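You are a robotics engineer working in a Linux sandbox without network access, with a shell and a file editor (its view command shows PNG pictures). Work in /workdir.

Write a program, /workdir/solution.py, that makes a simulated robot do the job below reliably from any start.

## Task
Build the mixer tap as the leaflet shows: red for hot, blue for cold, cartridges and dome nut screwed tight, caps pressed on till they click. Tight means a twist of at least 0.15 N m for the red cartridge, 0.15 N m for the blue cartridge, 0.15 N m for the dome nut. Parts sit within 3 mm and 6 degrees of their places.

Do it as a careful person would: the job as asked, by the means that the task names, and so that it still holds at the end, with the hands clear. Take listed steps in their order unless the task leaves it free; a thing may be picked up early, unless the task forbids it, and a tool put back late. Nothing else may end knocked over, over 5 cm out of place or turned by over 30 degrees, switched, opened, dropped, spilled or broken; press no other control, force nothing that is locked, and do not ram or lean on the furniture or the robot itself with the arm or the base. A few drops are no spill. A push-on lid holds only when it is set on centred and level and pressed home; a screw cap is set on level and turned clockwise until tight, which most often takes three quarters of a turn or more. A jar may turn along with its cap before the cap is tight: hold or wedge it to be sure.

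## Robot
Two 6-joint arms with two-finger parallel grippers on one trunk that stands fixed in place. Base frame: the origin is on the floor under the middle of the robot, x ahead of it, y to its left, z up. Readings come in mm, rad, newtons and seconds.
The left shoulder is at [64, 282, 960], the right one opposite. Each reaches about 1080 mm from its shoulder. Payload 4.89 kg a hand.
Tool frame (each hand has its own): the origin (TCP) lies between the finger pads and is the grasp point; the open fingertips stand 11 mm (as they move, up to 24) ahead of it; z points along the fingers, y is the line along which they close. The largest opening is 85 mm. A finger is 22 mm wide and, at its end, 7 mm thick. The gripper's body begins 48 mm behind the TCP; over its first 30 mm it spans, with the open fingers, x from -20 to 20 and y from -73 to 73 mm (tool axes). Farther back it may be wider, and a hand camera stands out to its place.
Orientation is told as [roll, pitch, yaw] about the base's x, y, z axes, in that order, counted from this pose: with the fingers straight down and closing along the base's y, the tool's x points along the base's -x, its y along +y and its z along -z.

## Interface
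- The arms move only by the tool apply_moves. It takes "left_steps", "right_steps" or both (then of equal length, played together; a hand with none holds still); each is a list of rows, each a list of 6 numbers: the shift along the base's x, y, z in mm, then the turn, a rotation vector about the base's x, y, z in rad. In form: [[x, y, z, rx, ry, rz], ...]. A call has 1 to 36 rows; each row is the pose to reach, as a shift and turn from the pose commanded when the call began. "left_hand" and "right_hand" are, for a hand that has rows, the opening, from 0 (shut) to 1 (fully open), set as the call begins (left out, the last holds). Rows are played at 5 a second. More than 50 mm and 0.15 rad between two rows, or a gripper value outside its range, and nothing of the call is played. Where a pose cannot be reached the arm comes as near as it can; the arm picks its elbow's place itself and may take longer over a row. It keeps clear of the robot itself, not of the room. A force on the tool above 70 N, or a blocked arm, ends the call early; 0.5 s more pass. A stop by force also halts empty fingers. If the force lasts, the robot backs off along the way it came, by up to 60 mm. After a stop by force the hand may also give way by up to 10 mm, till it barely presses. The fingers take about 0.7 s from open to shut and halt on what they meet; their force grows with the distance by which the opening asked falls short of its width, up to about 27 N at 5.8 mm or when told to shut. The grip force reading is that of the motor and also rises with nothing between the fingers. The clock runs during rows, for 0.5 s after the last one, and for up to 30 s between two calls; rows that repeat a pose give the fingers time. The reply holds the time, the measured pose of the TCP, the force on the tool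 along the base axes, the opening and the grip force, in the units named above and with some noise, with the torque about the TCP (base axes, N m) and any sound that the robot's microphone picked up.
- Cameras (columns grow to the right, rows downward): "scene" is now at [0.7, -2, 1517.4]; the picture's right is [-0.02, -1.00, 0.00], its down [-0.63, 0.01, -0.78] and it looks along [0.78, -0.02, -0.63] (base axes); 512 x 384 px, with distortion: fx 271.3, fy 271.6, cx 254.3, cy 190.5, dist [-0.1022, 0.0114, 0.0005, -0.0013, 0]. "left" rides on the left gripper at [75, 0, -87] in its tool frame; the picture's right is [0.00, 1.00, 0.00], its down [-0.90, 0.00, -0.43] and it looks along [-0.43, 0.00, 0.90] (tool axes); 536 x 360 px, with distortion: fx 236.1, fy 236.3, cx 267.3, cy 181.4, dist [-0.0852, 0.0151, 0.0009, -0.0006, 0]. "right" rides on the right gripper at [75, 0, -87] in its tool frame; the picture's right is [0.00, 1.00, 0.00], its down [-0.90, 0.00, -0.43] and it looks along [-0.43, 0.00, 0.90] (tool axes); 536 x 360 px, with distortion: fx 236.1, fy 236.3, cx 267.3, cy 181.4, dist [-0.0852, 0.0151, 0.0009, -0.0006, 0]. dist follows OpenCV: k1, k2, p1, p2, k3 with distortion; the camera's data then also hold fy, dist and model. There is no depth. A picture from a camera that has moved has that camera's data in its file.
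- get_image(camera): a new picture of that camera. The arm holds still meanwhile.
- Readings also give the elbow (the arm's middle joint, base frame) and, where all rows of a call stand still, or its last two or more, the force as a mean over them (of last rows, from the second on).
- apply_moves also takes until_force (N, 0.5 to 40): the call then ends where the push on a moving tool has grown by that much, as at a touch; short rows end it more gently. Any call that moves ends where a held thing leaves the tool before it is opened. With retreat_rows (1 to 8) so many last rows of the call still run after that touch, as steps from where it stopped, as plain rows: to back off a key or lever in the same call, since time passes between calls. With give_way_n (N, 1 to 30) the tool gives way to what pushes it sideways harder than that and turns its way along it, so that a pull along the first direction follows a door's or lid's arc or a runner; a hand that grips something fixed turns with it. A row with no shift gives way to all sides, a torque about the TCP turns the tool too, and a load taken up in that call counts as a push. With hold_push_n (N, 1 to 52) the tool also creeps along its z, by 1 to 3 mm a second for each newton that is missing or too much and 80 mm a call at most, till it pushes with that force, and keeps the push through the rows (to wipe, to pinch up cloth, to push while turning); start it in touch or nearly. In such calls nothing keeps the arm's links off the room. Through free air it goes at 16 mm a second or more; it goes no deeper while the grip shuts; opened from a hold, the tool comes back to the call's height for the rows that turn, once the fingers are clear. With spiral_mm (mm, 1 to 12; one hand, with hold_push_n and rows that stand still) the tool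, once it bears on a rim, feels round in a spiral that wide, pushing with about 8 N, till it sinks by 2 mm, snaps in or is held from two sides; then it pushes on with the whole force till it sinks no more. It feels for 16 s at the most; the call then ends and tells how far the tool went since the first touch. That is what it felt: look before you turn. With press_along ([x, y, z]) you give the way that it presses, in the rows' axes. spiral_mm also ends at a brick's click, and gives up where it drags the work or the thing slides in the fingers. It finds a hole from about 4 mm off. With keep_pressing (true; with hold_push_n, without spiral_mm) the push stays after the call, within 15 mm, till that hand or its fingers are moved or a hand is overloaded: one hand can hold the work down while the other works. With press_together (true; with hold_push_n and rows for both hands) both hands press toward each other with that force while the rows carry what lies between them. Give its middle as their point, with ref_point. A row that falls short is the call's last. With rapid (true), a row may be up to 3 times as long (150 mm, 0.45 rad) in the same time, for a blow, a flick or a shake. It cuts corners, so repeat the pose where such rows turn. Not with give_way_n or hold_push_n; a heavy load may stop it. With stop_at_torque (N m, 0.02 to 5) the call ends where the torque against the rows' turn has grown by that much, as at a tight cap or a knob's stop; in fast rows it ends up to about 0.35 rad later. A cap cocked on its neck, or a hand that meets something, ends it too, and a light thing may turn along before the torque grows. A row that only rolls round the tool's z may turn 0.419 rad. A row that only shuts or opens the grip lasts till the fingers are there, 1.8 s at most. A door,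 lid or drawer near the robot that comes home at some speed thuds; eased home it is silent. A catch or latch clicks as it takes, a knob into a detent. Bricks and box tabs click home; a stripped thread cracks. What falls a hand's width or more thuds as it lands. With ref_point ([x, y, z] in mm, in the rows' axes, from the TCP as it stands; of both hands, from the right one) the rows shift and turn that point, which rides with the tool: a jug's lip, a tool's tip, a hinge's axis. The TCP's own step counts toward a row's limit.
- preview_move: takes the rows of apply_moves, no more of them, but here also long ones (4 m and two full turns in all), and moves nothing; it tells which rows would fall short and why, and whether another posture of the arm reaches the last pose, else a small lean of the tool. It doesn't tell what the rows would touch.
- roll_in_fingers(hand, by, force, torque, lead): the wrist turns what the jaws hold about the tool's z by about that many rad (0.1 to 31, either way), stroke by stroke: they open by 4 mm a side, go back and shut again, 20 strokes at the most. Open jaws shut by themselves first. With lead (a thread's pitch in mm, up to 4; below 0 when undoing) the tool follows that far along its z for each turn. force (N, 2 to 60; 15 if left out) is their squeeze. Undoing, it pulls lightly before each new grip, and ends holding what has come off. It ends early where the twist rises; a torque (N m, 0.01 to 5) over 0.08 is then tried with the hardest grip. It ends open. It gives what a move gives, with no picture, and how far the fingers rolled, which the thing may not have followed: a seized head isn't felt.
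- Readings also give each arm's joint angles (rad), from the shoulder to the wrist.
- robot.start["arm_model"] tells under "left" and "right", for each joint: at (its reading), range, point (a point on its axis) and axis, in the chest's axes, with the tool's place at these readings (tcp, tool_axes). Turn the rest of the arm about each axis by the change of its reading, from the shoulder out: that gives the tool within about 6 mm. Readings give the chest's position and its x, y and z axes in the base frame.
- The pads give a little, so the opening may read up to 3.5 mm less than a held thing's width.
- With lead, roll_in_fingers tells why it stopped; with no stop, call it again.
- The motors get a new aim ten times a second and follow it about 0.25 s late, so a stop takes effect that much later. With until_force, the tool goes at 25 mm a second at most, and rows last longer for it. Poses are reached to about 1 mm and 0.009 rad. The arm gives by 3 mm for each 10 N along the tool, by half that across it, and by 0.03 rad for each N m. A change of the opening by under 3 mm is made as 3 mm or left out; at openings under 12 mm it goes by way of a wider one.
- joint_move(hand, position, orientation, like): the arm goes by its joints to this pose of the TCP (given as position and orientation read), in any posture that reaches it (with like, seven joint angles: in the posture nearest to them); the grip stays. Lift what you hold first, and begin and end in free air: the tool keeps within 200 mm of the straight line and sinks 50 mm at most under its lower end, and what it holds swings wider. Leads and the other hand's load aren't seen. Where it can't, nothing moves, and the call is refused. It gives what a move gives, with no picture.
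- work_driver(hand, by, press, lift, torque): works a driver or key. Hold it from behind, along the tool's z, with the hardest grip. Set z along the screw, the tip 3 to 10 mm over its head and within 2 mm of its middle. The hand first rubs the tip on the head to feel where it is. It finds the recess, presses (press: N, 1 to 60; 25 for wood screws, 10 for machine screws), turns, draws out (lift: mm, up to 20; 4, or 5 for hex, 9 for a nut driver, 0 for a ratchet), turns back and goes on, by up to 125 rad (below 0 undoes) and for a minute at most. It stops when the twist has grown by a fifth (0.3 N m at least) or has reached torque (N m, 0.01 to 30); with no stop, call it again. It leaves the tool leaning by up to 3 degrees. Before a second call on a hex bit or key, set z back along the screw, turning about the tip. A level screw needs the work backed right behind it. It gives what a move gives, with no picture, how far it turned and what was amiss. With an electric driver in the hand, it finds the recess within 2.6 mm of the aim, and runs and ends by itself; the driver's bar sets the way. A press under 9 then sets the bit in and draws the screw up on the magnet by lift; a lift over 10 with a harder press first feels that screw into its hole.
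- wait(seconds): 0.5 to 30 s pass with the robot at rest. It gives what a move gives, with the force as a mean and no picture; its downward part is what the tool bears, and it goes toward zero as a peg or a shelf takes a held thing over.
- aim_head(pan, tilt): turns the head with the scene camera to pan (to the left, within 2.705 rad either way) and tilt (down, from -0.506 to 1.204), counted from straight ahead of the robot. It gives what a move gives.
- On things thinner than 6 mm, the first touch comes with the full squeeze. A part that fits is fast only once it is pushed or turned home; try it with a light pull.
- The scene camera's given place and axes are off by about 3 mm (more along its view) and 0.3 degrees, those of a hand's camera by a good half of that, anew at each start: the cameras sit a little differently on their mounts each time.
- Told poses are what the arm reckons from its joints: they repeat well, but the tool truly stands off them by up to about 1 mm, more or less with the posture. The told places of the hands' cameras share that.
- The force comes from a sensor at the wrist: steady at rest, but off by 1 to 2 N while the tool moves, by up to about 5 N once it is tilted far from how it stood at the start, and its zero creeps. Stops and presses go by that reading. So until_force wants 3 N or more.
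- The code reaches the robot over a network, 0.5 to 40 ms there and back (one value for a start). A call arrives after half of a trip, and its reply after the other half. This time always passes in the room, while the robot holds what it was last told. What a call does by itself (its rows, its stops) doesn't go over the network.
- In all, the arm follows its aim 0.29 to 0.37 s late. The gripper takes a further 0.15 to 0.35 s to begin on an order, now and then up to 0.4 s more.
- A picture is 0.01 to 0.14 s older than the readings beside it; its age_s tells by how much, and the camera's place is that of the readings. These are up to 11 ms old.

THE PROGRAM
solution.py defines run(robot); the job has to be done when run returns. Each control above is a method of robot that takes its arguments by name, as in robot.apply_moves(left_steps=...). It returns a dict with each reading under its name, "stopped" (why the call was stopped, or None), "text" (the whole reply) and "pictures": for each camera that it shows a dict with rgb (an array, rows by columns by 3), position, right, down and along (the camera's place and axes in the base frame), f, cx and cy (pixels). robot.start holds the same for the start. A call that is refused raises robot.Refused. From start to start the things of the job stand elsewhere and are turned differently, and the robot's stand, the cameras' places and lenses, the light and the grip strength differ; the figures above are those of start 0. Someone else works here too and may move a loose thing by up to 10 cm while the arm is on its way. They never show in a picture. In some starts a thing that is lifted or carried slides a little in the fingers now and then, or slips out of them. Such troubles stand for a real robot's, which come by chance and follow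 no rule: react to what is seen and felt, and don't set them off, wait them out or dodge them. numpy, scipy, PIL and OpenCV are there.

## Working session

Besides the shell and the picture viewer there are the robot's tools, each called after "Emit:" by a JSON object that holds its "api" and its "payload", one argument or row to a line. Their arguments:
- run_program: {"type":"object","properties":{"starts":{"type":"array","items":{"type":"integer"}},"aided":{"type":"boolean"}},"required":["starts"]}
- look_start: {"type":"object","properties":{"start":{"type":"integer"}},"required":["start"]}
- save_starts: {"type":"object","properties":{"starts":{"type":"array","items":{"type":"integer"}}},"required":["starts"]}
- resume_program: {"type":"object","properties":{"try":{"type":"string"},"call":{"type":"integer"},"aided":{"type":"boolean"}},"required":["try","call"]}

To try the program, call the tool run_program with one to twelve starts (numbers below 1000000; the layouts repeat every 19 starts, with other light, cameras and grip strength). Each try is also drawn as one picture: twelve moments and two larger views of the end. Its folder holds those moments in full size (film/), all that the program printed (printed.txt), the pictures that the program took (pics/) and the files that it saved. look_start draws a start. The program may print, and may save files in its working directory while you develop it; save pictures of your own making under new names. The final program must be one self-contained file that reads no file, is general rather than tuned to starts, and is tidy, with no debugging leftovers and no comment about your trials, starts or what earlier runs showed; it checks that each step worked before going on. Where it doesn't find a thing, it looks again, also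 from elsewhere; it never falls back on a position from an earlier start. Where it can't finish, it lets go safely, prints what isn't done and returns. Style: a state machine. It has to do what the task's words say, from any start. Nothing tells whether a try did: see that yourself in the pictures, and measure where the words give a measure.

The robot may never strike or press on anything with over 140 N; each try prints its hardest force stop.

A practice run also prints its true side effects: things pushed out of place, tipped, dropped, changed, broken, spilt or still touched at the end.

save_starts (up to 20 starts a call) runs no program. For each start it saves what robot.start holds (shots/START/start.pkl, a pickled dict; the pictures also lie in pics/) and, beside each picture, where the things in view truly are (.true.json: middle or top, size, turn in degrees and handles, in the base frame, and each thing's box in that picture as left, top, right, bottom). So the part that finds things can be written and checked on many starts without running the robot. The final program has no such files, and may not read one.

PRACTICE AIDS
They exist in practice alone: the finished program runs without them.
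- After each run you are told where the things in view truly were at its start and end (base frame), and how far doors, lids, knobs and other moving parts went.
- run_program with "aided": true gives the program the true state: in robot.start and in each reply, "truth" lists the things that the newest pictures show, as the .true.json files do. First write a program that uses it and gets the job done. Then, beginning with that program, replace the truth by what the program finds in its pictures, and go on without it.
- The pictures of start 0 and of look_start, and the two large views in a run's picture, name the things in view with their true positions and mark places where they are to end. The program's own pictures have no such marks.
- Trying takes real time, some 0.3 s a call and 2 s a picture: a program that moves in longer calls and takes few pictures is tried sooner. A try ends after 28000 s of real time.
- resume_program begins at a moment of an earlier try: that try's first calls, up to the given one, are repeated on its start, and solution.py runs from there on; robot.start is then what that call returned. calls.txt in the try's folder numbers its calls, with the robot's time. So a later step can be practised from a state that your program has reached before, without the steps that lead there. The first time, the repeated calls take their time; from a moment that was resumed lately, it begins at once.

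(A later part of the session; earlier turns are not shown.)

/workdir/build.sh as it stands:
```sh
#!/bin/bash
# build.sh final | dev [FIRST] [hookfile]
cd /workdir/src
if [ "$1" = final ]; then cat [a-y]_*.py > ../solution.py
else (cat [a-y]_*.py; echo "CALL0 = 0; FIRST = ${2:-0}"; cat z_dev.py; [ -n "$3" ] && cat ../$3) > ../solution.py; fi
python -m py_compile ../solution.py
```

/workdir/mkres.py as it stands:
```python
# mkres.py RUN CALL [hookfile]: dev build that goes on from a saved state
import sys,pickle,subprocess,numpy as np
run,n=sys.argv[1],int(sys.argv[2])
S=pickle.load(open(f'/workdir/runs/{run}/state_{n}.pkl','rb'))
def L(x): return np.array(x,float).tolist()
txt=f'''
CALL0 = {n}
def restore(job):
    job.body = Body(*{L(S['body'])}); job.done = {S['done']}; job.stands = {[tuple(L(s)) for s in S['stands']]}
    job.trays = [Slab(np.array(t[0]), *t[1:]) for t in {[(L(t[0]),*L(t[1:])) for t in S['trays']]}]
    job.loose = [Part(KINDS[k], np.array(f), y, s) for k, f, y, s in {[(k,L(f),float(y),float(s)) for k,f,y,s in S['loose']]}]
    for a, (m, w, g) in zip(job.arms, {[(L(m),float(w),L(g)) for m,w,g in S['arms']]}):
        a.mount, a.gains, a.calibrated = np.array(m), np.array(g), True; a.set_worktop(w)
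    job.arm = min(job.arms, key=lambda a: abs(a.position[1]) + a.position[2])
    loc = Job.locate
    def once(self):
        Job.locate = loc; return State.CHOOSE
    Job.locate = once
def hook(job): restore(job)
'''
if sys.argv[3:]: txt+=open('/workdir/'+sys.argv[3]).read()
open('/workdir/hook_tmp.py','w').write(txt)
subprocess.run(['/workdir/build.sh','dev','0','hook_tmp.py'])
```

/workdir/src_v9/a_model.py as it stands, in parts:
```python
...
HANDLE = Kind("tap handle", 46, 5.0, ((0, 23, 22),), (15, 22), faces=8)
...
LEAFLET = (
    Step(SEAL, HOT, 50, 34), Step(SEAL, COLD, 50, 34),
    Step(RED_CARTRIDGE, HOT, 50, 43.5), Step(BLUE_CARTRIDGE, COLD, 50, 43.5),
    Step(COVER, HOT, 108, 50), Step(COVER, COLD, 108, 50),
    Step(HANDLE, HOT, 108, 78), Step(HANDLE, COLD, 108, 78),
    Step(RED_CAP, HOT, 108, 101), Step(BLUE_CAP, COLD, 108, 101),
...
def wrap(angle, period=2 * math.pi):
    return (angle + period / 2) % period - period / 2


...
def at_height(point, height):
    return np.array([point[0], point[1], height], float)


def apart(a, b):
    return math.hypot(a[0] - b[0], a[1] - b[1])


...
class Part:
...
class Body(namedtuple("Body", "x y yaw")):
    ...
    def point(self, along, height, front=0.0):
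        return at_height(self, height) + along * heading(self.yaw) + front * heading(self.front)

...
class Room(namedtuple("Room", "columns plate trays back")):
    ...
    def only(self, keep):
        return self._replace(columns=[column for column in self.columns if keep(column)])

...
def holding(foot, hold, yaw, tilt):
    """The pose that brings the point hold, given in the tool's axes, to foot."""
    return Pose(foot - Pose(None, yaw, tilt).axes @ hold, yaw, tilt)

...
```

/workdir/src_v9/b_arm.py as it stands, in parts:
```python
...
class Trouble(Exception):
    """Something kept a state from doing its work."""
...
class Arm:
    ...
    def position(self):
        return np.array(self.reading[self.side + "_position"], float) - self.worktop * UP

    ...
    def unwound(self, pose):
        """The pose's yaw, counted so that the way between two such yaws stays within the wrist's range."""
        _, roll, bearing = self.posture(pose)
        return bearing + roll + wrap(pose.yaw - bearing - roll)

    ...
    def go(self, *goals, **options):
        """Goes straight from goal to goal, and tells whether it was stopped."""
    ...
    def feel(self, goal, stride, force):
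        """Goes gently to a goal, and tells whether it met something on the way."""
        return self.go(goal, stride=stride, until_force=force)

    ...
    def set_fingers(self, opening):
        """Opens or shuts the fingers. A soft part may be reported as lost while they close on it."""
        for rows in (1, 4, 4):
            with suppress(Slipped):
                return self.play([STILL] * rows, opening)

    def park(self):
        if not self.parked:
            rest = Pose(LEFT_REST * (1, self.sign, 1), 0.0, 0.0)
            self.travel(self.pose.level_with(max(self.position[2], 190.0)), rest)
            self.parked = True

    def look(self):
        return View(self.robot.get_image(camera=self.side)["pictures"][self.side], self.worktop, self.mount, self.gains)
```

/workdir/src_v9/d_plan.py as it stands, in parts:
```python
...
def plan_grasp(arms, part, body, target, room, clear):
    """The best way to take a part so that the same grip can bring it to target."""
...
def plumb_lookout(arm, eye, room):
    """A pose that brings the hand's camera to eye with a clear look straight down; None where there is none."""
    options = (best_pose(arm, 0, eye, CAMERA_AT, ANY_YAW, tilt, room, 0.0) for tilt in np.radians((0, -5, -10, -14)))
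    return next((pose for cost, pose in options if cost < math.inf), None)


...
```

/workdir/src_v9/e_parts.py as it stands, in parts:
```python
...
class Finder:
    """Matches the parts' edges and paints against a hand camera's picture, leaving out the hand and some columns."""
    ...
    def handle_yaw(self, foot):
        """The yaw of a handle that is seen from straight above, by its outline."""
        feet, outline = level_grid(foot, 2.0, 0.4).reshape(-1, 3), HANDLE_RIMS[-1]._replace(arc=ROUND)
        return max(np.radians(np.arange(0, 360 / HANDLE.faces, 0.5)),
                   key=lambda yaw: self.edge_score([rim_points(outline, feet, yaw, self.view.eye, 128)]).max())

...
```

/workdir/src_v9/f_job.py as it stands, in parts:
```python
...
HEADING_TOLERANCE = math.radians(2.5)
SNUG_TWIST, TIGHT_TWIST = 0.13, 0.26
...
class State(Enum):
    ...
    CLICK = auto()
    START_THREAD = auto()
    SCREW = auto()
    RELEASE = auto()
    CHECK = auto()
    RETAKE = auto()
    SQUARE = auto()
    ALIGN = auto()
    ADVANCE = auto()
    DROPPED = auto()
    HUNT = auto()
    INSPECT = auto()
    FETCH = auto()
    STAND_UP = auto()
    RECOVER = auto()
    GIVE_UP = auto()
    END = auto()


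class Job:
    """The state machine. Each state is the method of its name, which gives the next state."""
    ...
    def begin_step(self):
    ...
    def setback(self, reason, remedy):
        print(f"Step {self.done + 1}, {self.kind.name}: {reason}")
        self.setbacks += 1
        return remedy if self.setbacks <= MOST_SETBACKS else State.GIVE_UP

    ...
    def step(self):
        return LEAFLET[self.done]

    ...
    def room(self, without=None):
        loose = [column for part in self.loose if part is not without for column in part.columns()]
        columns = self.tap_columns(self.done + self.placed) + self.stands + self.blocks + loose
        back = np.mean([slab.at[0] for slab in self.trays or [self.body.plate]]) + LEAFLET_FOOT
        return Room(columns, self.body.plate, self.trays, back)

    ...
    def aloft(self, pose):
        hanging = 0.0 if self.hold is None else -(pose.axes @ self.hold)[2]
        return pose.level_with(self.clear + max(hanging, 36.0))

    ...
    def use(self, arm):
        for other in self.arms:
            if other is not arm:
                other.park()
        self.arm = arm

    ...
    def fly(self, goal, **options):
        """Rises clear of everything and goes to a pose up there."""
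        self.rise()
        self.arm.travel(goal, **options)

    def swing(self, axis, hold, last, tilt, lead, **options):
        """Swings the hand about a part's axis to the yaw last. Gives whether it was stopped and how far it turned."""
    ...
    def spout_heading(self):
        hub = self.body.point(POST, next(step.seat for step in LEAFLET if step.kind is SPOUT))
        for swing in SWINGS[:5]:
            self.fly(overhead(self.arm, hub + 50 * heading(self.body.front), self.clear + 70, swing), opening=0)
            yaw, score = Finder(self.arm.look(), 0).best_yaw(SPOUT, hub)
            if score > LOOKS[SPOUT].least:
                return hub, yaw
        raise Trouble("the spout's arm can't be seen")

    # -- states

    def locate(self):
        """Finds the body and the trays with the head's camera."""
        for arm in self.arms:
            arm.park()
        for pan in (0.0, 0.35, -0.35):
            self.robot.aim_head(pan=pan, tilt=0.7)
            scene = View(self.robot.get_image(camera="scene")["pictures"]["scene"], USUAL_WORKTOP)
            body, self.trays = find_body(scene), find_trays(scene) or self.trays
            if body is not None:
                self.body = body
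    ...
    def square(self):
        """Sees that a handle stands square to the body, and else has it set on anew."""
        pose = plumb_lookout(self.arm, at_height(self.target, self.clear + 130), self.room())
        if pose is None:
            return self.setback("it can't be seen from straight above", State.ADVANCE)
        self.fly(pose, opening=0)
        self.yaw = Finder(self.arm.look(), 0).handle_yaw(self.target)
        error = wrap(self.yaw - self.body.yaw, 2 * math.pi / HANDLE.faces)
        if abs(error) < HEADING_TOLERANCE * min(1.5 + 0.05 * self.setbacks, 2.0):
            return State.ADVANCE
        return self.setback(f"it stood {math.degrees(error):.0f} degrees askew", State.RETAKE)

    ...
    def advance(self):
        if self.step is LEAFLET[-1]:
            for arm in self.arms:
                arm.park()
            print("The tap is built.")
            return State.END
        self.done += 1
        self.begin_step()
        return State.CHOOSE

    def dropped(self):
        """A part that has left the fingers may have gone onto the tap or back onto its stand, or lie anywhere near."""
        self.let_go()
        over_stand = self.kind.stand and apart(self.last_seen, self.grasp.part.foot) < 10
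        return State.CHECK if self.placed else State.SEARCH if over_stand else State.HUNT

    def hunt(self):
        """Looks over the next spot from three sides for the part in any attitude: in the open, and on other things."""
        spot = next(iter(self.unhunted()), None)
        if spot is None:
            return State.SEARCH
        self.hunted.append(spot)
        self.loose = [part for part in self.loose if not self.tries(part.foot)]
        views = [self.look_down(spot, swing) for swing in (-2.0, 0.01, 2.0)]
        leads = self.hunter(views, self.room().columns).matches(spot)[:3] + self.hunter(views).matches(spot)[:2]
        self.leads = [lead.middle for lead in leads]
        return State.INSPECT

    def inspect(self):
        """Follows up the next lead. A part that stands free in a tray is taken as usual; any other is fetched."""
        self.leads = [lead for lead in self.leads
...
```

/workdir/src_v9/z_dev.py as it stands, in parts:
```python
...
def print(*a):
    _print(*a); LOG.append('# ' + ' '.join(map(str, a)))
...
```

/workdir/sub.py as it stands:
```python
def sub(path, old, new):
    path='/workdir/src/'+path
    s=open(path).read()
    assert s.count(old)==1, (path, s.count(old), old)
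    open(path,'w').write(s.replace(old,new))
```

```bash
cd /workdir; cat sub.py; python3 - <<'EOF'
from sub import sub
sub('f_job.py', '''    ADVANCE = auto()
''', '''    ADVANCE = auto()
    REVIEW = auto()
    FINISH = auto()
''')
sub('f_job.py', '''        raise Trouble("the spout's arm can't be seen")

''', '''        raise Trouble("the spout's arm can't be seen")

    def handle_error(self, foot):
        """By how much a handle is turned from square with the body; 0 where no hand can look straight down on it."""
        for arm in sorted(self.arms, key=lambda arm: arm is not self.arm):
            pose = plumb_lookout(arm, at_height(foot, self.clear + 130), self.room())
            if pose is not None:
                self.use(arm)
                self.fly(pose, opening=0)
                return wrap(Finder(arm.look(), 0).handle_yaw(foot) - self.body.yaw, 2 * math.pi / HANDLE.faces)
        return 0.0

''')
sub('f_job.py', '''        pose = plumb_lookout(self.arm, at_height(self.target, self.clear + 130), self.room())
        if pose is None:
            return self.setback("it can't be seen from straight above", State.ADVANCE)
        self.fly(pose, opening=0)
        self.yaw = Finder(self.arm.look(), 0).handle_yaw(self.target)
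        error = wrap(self.yaw - self.body.yaw, 2 * math.pi / HANDLE.faces)
        if abs(error)''', '''        error = self.handle_error(self.target)
        self.yaw = self.body.yaw + error
        if abs(error)''')
sub('f_job.py', '''        if self.step is LEAFLET[-1]:
            for arm in self.arms:
                arm.park()
            print("The tap is built.")
            return State.END
        self.done += 1
        self.begin_step()
        return State.CHOOSE
''', '''        if self.step is LEAFLET[-1]:
            return State.REVIEW
        self.done += 1
        self.begin_step()
        return State.CHOOSE

    def review(self):
        """Sees that the handles still stand square, and turns one back that a falling part has knocked round."""
        for foot in (self.body.point(step.place, step.seat) for step in LEAFLET if step.kind is HANDLE):
            error = self.handle_error(foot)
            if abs(error) > 2 * HEADING_TOLERANCE:
                arm, around = self.arm, self.room().only(lambda column: apart(column, foot) > 5)
                grasp = plan_grasp([arm], Part(HANDLE, foot, self.body.yaw + error), self.body, foot, around, self.clear)
                if grasp.arm is None:
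                    raise Trouble("the hand can't reach a handle that is turned")
                self.fly(self.aloft(grasp.pose), opening=HANDLE.opening)
                if not arm.feel(grasp.pose, 4.0, 6):
                    arm.set_fingers(HANDLE.squeeze)
                    self.swing(foot, grasp.hold, arm.unwound(arm.pose) - error, grasp.pose.tilt, 0.0, turn=0.03)
                    arm.set_fingers(HANDLE.opening)
                return self.setback(f"a handle had turned by {math.degrees(error):.0f} degrees", State.REVIEW)
        return State.FINISH

    def finish(self):
        for arm in self.arms:
            arm.park()
        print("The tap is built.")
        return State.END
''')
EOF
grep -n "def swing" -A9 src/f_job.py; ls runs/040_start1/state_* runs/040_start0/state_* runs/040_start3/state_*; tail -5 runs/040_start1/calls.txt; grep -n "== advance 13" -B3 -A4 runs/040_start1/log.txt | cut -c1-200
```

```text
def sub(path, old, new):
    path='/workdir/src/'+path
    s=open(path).read()
    assert s.count(old)==1, (path, s.count(old), old)
    open(path,'w').write(s.replace(old,new))
204:    def swing(self, axis, hold, last, tilt, lead, **options):
205-        """Swings the hand about a part's axis to the yaw last. Gives whether it was stopped and how far it turned."""
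206-        arm = self.arm
207-        first = arm.unwound(arm.pose)
208-        path = [holding(at_height(axis, max(axis[2] + lead * (yaw - first), self.step.seat)), hold, yaw, tilt)
209-                for yaw in np.linspace(first, last, int(abs(last - first) / 0.005) + 2)[1:]]
210-        stopped = arm.follow(path, **options)
211-        return stopped, first - arm.unwound(arm.pose)
212-
213-    def take(self, hold):
runs/040_start0/state_1020.pkl
runs/040_start0/state_1022.pkl
runs/040_start0/state_1066.pkl
runs/040_start0/state_1070.pkl
runs/040_start0/state_1072.pkl
runs/040_start0/state_143.pkl
runs/040_start0/state_212.pkl
runs/040_start0/state_236.pkl
runs/040_start0/state_261.pkl
runs/040_start0/state_287.pkl
runs/040_start0/state_313.pkl
runs/040_start0/state_339.pkl
runs/040_start0/state_365.pkl
runs/040_start0/state_38.pkl
runs/040_start0/state_390.pkl
runs/040_start0/state_540.pkl
runs/040_start0/state_564.pkl
runs/040_start0/state_64.pkl
runs/040_start0/state_89.pkl
runs/040_start0/state_913.pkl
runs/040_start0/state_916.pkl
runs/040_start0/state_920.pkl
runs/040_start0/state_944.pkl
runs/040_start0/state_946.pkl
runs/040_start0/state_948.pkl
runs/040_start0/state_950.pkl
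runs/040_start0/state_952.pkl
runs/040_start0/state_964.pkl
runs/040_start0/state_971.pkl
runs/040_start0/state_992.pkl
runs/040_start0/state_994.pkl
runs/040_start1/state_137.pkl
runs/040_start1/state_211.pkl
runs/040_start1/state_236.pkl
runs/040_start1/state_261.pkl
runs/040_start1/state_289.pkl
runs/040_start1/state_315.pkl
runs/040_start1/state_341.pkl
runs/040_start1/state_367.pkl
runs/040_start1/state_38.pkl
runs/040_start1/state_392.pkl
runs/040_start1/state_502.pkl
runs/040_start1/state_526.pkl
runs/040_start1/state_63.pkl
runs/040_start1/state_89.pkl
runs/040_start3/state_138.pkl
runs/040_start3/state_190.pkl
runs/040_start3/state_214.pkl
runs/040_start3/state_258.pkl
runs/040_start3/state_288.pkl
runs/040_start3/state_314.pkl
runs/040_start3/state_340.pkl
runs/040_start3/state_364.pkl
runs/040_start3/state_38.pkl
runs/040_start3/state_389.pkl
runs/040_start3/state_414.pkl
runs/040_start3/state_527.pkl
runs/040_start3/state_552.pkl
runs/040_start3/state_63.pkl
runs/040_start3/state_89.pkl
595 1433.5 s apply_moves
596 1434.8 s apply_moves
597 1436.1 s apply_moves
598 1436.1 s get_image
599 1439.8 s apply_moves
824-== align 13 dome nut
825-597 t1436.1 r 3r [-24.3, 20.0, 34.3, -0.0, -0.0, 0.2] {'right_hand': 0.0} > [767.2, 1.3, 1063.0] [0.002, 0.0, 0.524] F[-0.2, -0.6, -0.6] T[0.12, -0.03, -0.01] w0.0  
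826-598 pic #108 dome nut [791.0, -21.0, 964.0] yaw -153.0 tilt 0 rel [ -9.4 -31.4  98.9]
827:== advance 13 dome nut
828-599 t1439.8 r 14r [-317.4, -421.2, 57.0, -0.0, -0.0, -0.5]  > [449.5, -419.9, 1120.2] [-0.004, 0.0, 0.002] F[0.1, -0.7, -0.2] T[0.14, 0.04, -0.01] w0.0  
829-# The tap is built.
```

```bash
cd /workdir; python3 - <<'EOF'
from sub import sub
sub('f_job.py', '''                arm, around = self.arm, self.room().only(lambda column: apart(column, foot) > 5)
                grasp = plan_grasp([arm], Part(HANDLE, foot, self.body.yaw + error), self.body, foot, around, self.clear)
                if grasp.arm is None:
                    raise Trouble("the hand can't reach a handle that is turned")
                self.fly(self.aloft(grasp.pose), opening=HANDLE.opening)
                if not arm.feel(grasp.pose, 4.0, 6):
                    arm.set_fingers(HANDLE.squeeze)
                    self.swing(foot, grasp.hold, arm.unwound(arm.pose) - error, grasp.pose.tilt, 0.0, turn=0.03)
                    arm.set_fingers(HANDLE.opening)
                return self.setback(f"a handle had turned by {math.degrees(error):.0f} degrees", State.REVIEW)
''', '''                arm, handle = self.arm, Part(HANDLE, foot, self.body.yaw + error)
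                around = self.room().only(lambda column: apart(column, foot) > 5)
                grasp = plan_grasp([arm], handle, self.body, foot, around, self.clear)
                if grasp.arm is None:
                    raise Trouble("the hand can't reach a handle that is turned")
                self.fly(self.aloft(grasp.pose), opening=HANDLE.opening)
                if not arm.feel(grasp.pose, 4.0, 6):
                    arm.set_fingers(HANDLE.squeeze)
                    square = holding(foot, grasp.hold, grasp.pose.yaw - error, grasp.pose.tilt)
                    arm.go(square, turn=0.03, stop_at_torque=SNUG_TWIST)
                    arm.set_fingers(HANDLE.opening)
                return self.setback(f"a handle had turned by {math.degrees(error):.0f} degrees", State.REVIEW)
''')
EOF
cat > hook_rev.py <<'EOF'
def hook(job):
    restore(job); job.placed = True; job.loose = []; job.done = 13
    job.arm = min(job.arms, key=lambda a: abs(a.position[1]))
    loc = Job.locate
    def once(self):
        loc(self); return State.REVIEW
    Job.locate = once
    he = Job.handle_error
    def err(self, foot):
        e = he(self, foot); print('handle', foot.round(), round(math.degrees(e), 1), self.arm.side, [(t['centre'], t['yaw']) for t in self.robot.truth if t['name'] == 'tap handle'], round(math.degrees(self.body.yaw), 1)); return e
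    Job.handle_error = err
EOF
python3 mkres.py 040_start1 526 hook_rev.py
```

```text
(no output)
```

Emit:
{"api": "resume_program", "payload": {
  "try": "040_start1",
  "call": 598,
  "aided": true
}}

```text
start 1: the program ran to its end; ended at 1470 s after 16 calls; force stops 0; side effects: none; picture: runs/041_start1/film.png
truly, at the start (base frame, mm): mixer body middle [756.0, -18.0, 912.0], turned -95.0 degrees; rubber seal middle [675.0, -195.0, 868.0], turned 180.0 degrees; chrome cover middle [695.0, 320.0, 878.0], turned -180.0 degrees; tap handle middle [785.0, 320.0, 875.0], turned -180.0 degrees; glide ring middle [735.0, -200.0, 874.0], turned -180.0 degrees; rubber seal middle [675.0, -250.0, 868.0], turned 180.0 degrees; chrome cover middle [695.0, 160.0, 878.0], turned -180.0 degrees; tap handle middle [785.0, 160.0, 875.0], turned -180.0 degrees; glide ring middle [735.0, -270.0, 874.0], turned -180.0 degrees; swivel spout middle [795.0, -299.0, 899.0], turned 180.0 degrees; red cartridge middle [785.0, 240.0, 897.0], turned 180.0 degrees; red handle cap middle [675.0, -365.0, 870.0], turned -180.0 degrees; blue cartridge middle [695.0, 240.0, 897.0], turned 180.0 degrees; blue handle cap middle [675.0, -310.0, 870.0], turned 180.0 degrees; dome nut middle [735.0, -340.0, 875.0], turned -180.0 degrees; kitchen scale tare button middle [664.0, 425.0, 879.0], slid to -0.0 (shut 0.0, open 2.0)
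truly, at the end (base frame, mm): mixer body middle [756.0, -17.0, 912.0], turned -96.0 degrees; rubber seal middle [799.0, 54.0, 898.0], turned -149.0 degrees; chrome cover middle [799.0, 54.0, 924.0], turned 140.0 degrees; tap handle middle [799.0, 54.0, 949.0], turned 174.0 degrees; glide ring middle [791.0, -21.0, 950.0], turned 179.0 degrees; rubber seal middle [784.0, -94.0, 898.0], turned -170.0 degrees; chrome cover middle [784.0, -96.0, 924.0], turned 173.0 degrees; tap handle middle [783.0, -95.0, 949.0], turned 174.0 degrees; glide ring middle [792.0, -21.0, 909.0], turned 179.0 degrees; swivel spout middle [725.0, -13.0, 944.0], turned -96.0 degrees; red cartridge middle [799.0, 54.0, 936.0], turned -160.0 degrees; red handle cap middle [799.0, 54.0, 967.0], turned -145.0 degrees; blue cartridge middle [784.0, -95.0, 936.0], turned -176.0 degrees; blue handle cap middle [784.0, -95.0, 967.0], turned -170.0 degrees; dome nut middle [791.0, -21.0, 964.0], turned -153.0 degrees; kitchen scale tare button middle [664.0, 425.0, 879.0], slid to -0.0 (shut 0.0, open 2.0)
truly, parts that move: kitchen scale tare button slides from 0 (shut) to 2 (open) mm: -0 at the start, -0 to -0 on the way, -0 at the end
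handle [799.  55.  78.] 0.9 right [([799.0, 54.0, 949.0], 174.0), ([784.0, -95.0, 949.0], 164.0)] -95.9
handle [784. -94.  78.] -9.6 right [([799.0, 54.0, 949.0], 174.0), ([784.0, -95.0, 949.0], 164.0)] -95.9
Step 14, dome nut: a handle had turned by -10 degrees
handle [799.  55.  78.] 0.9 right [([799.0, 54.0, 949.0], 174.0), ([783.0, -95.0, 949.0], 174.0)] -95.9
handle [784. -94.  78.] -1.1 right [([799.0, 54.0, 949.0], 174.0), ([783.0, -95.0, 949.0], 174.0)] -95.9
The tap is built.
```

```bash
cd /workdir; ./build.sh final; awk 'length > 120 {print FILENAME": "FNR}' solution.py; wc -l solution.py; python3 -m pyflakes solution.py 2>&1 | head; python3 - <<'EOF'
import re, ast
s = open('/workdir/solution.py').read()
t = ast.parse(s)
names = set()
for n in ast.walk(t):
    if isinstance(n, (ast.FunctionDef, ast.ClassDef)): names.add(n.name)
for n in t.body:
    if isinstance(n, ast.Assign):
        for x in ast.walk(n.targets[0]):
            if isinstance(x, ast.Name): names.add(x.id)
    if isinstance(n, (ast.Import, ast.ImportFrom)):
        for a in n.names: names.add(a.asname or a.name)
print([n for n in names if len(re.findall(r'\b' + n + r'\b', s, re.I)) < 2])
EOF
grep -n -i -E "trial|start [0-9]|run [0-9]|debug|truth|open\(" solution.py; cp solution.py final_v3.py; rm -rf src_v9; cp -r src src_v9
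```

```text
2201 solution.py
python3.13: No module named pyflakes
[]
```

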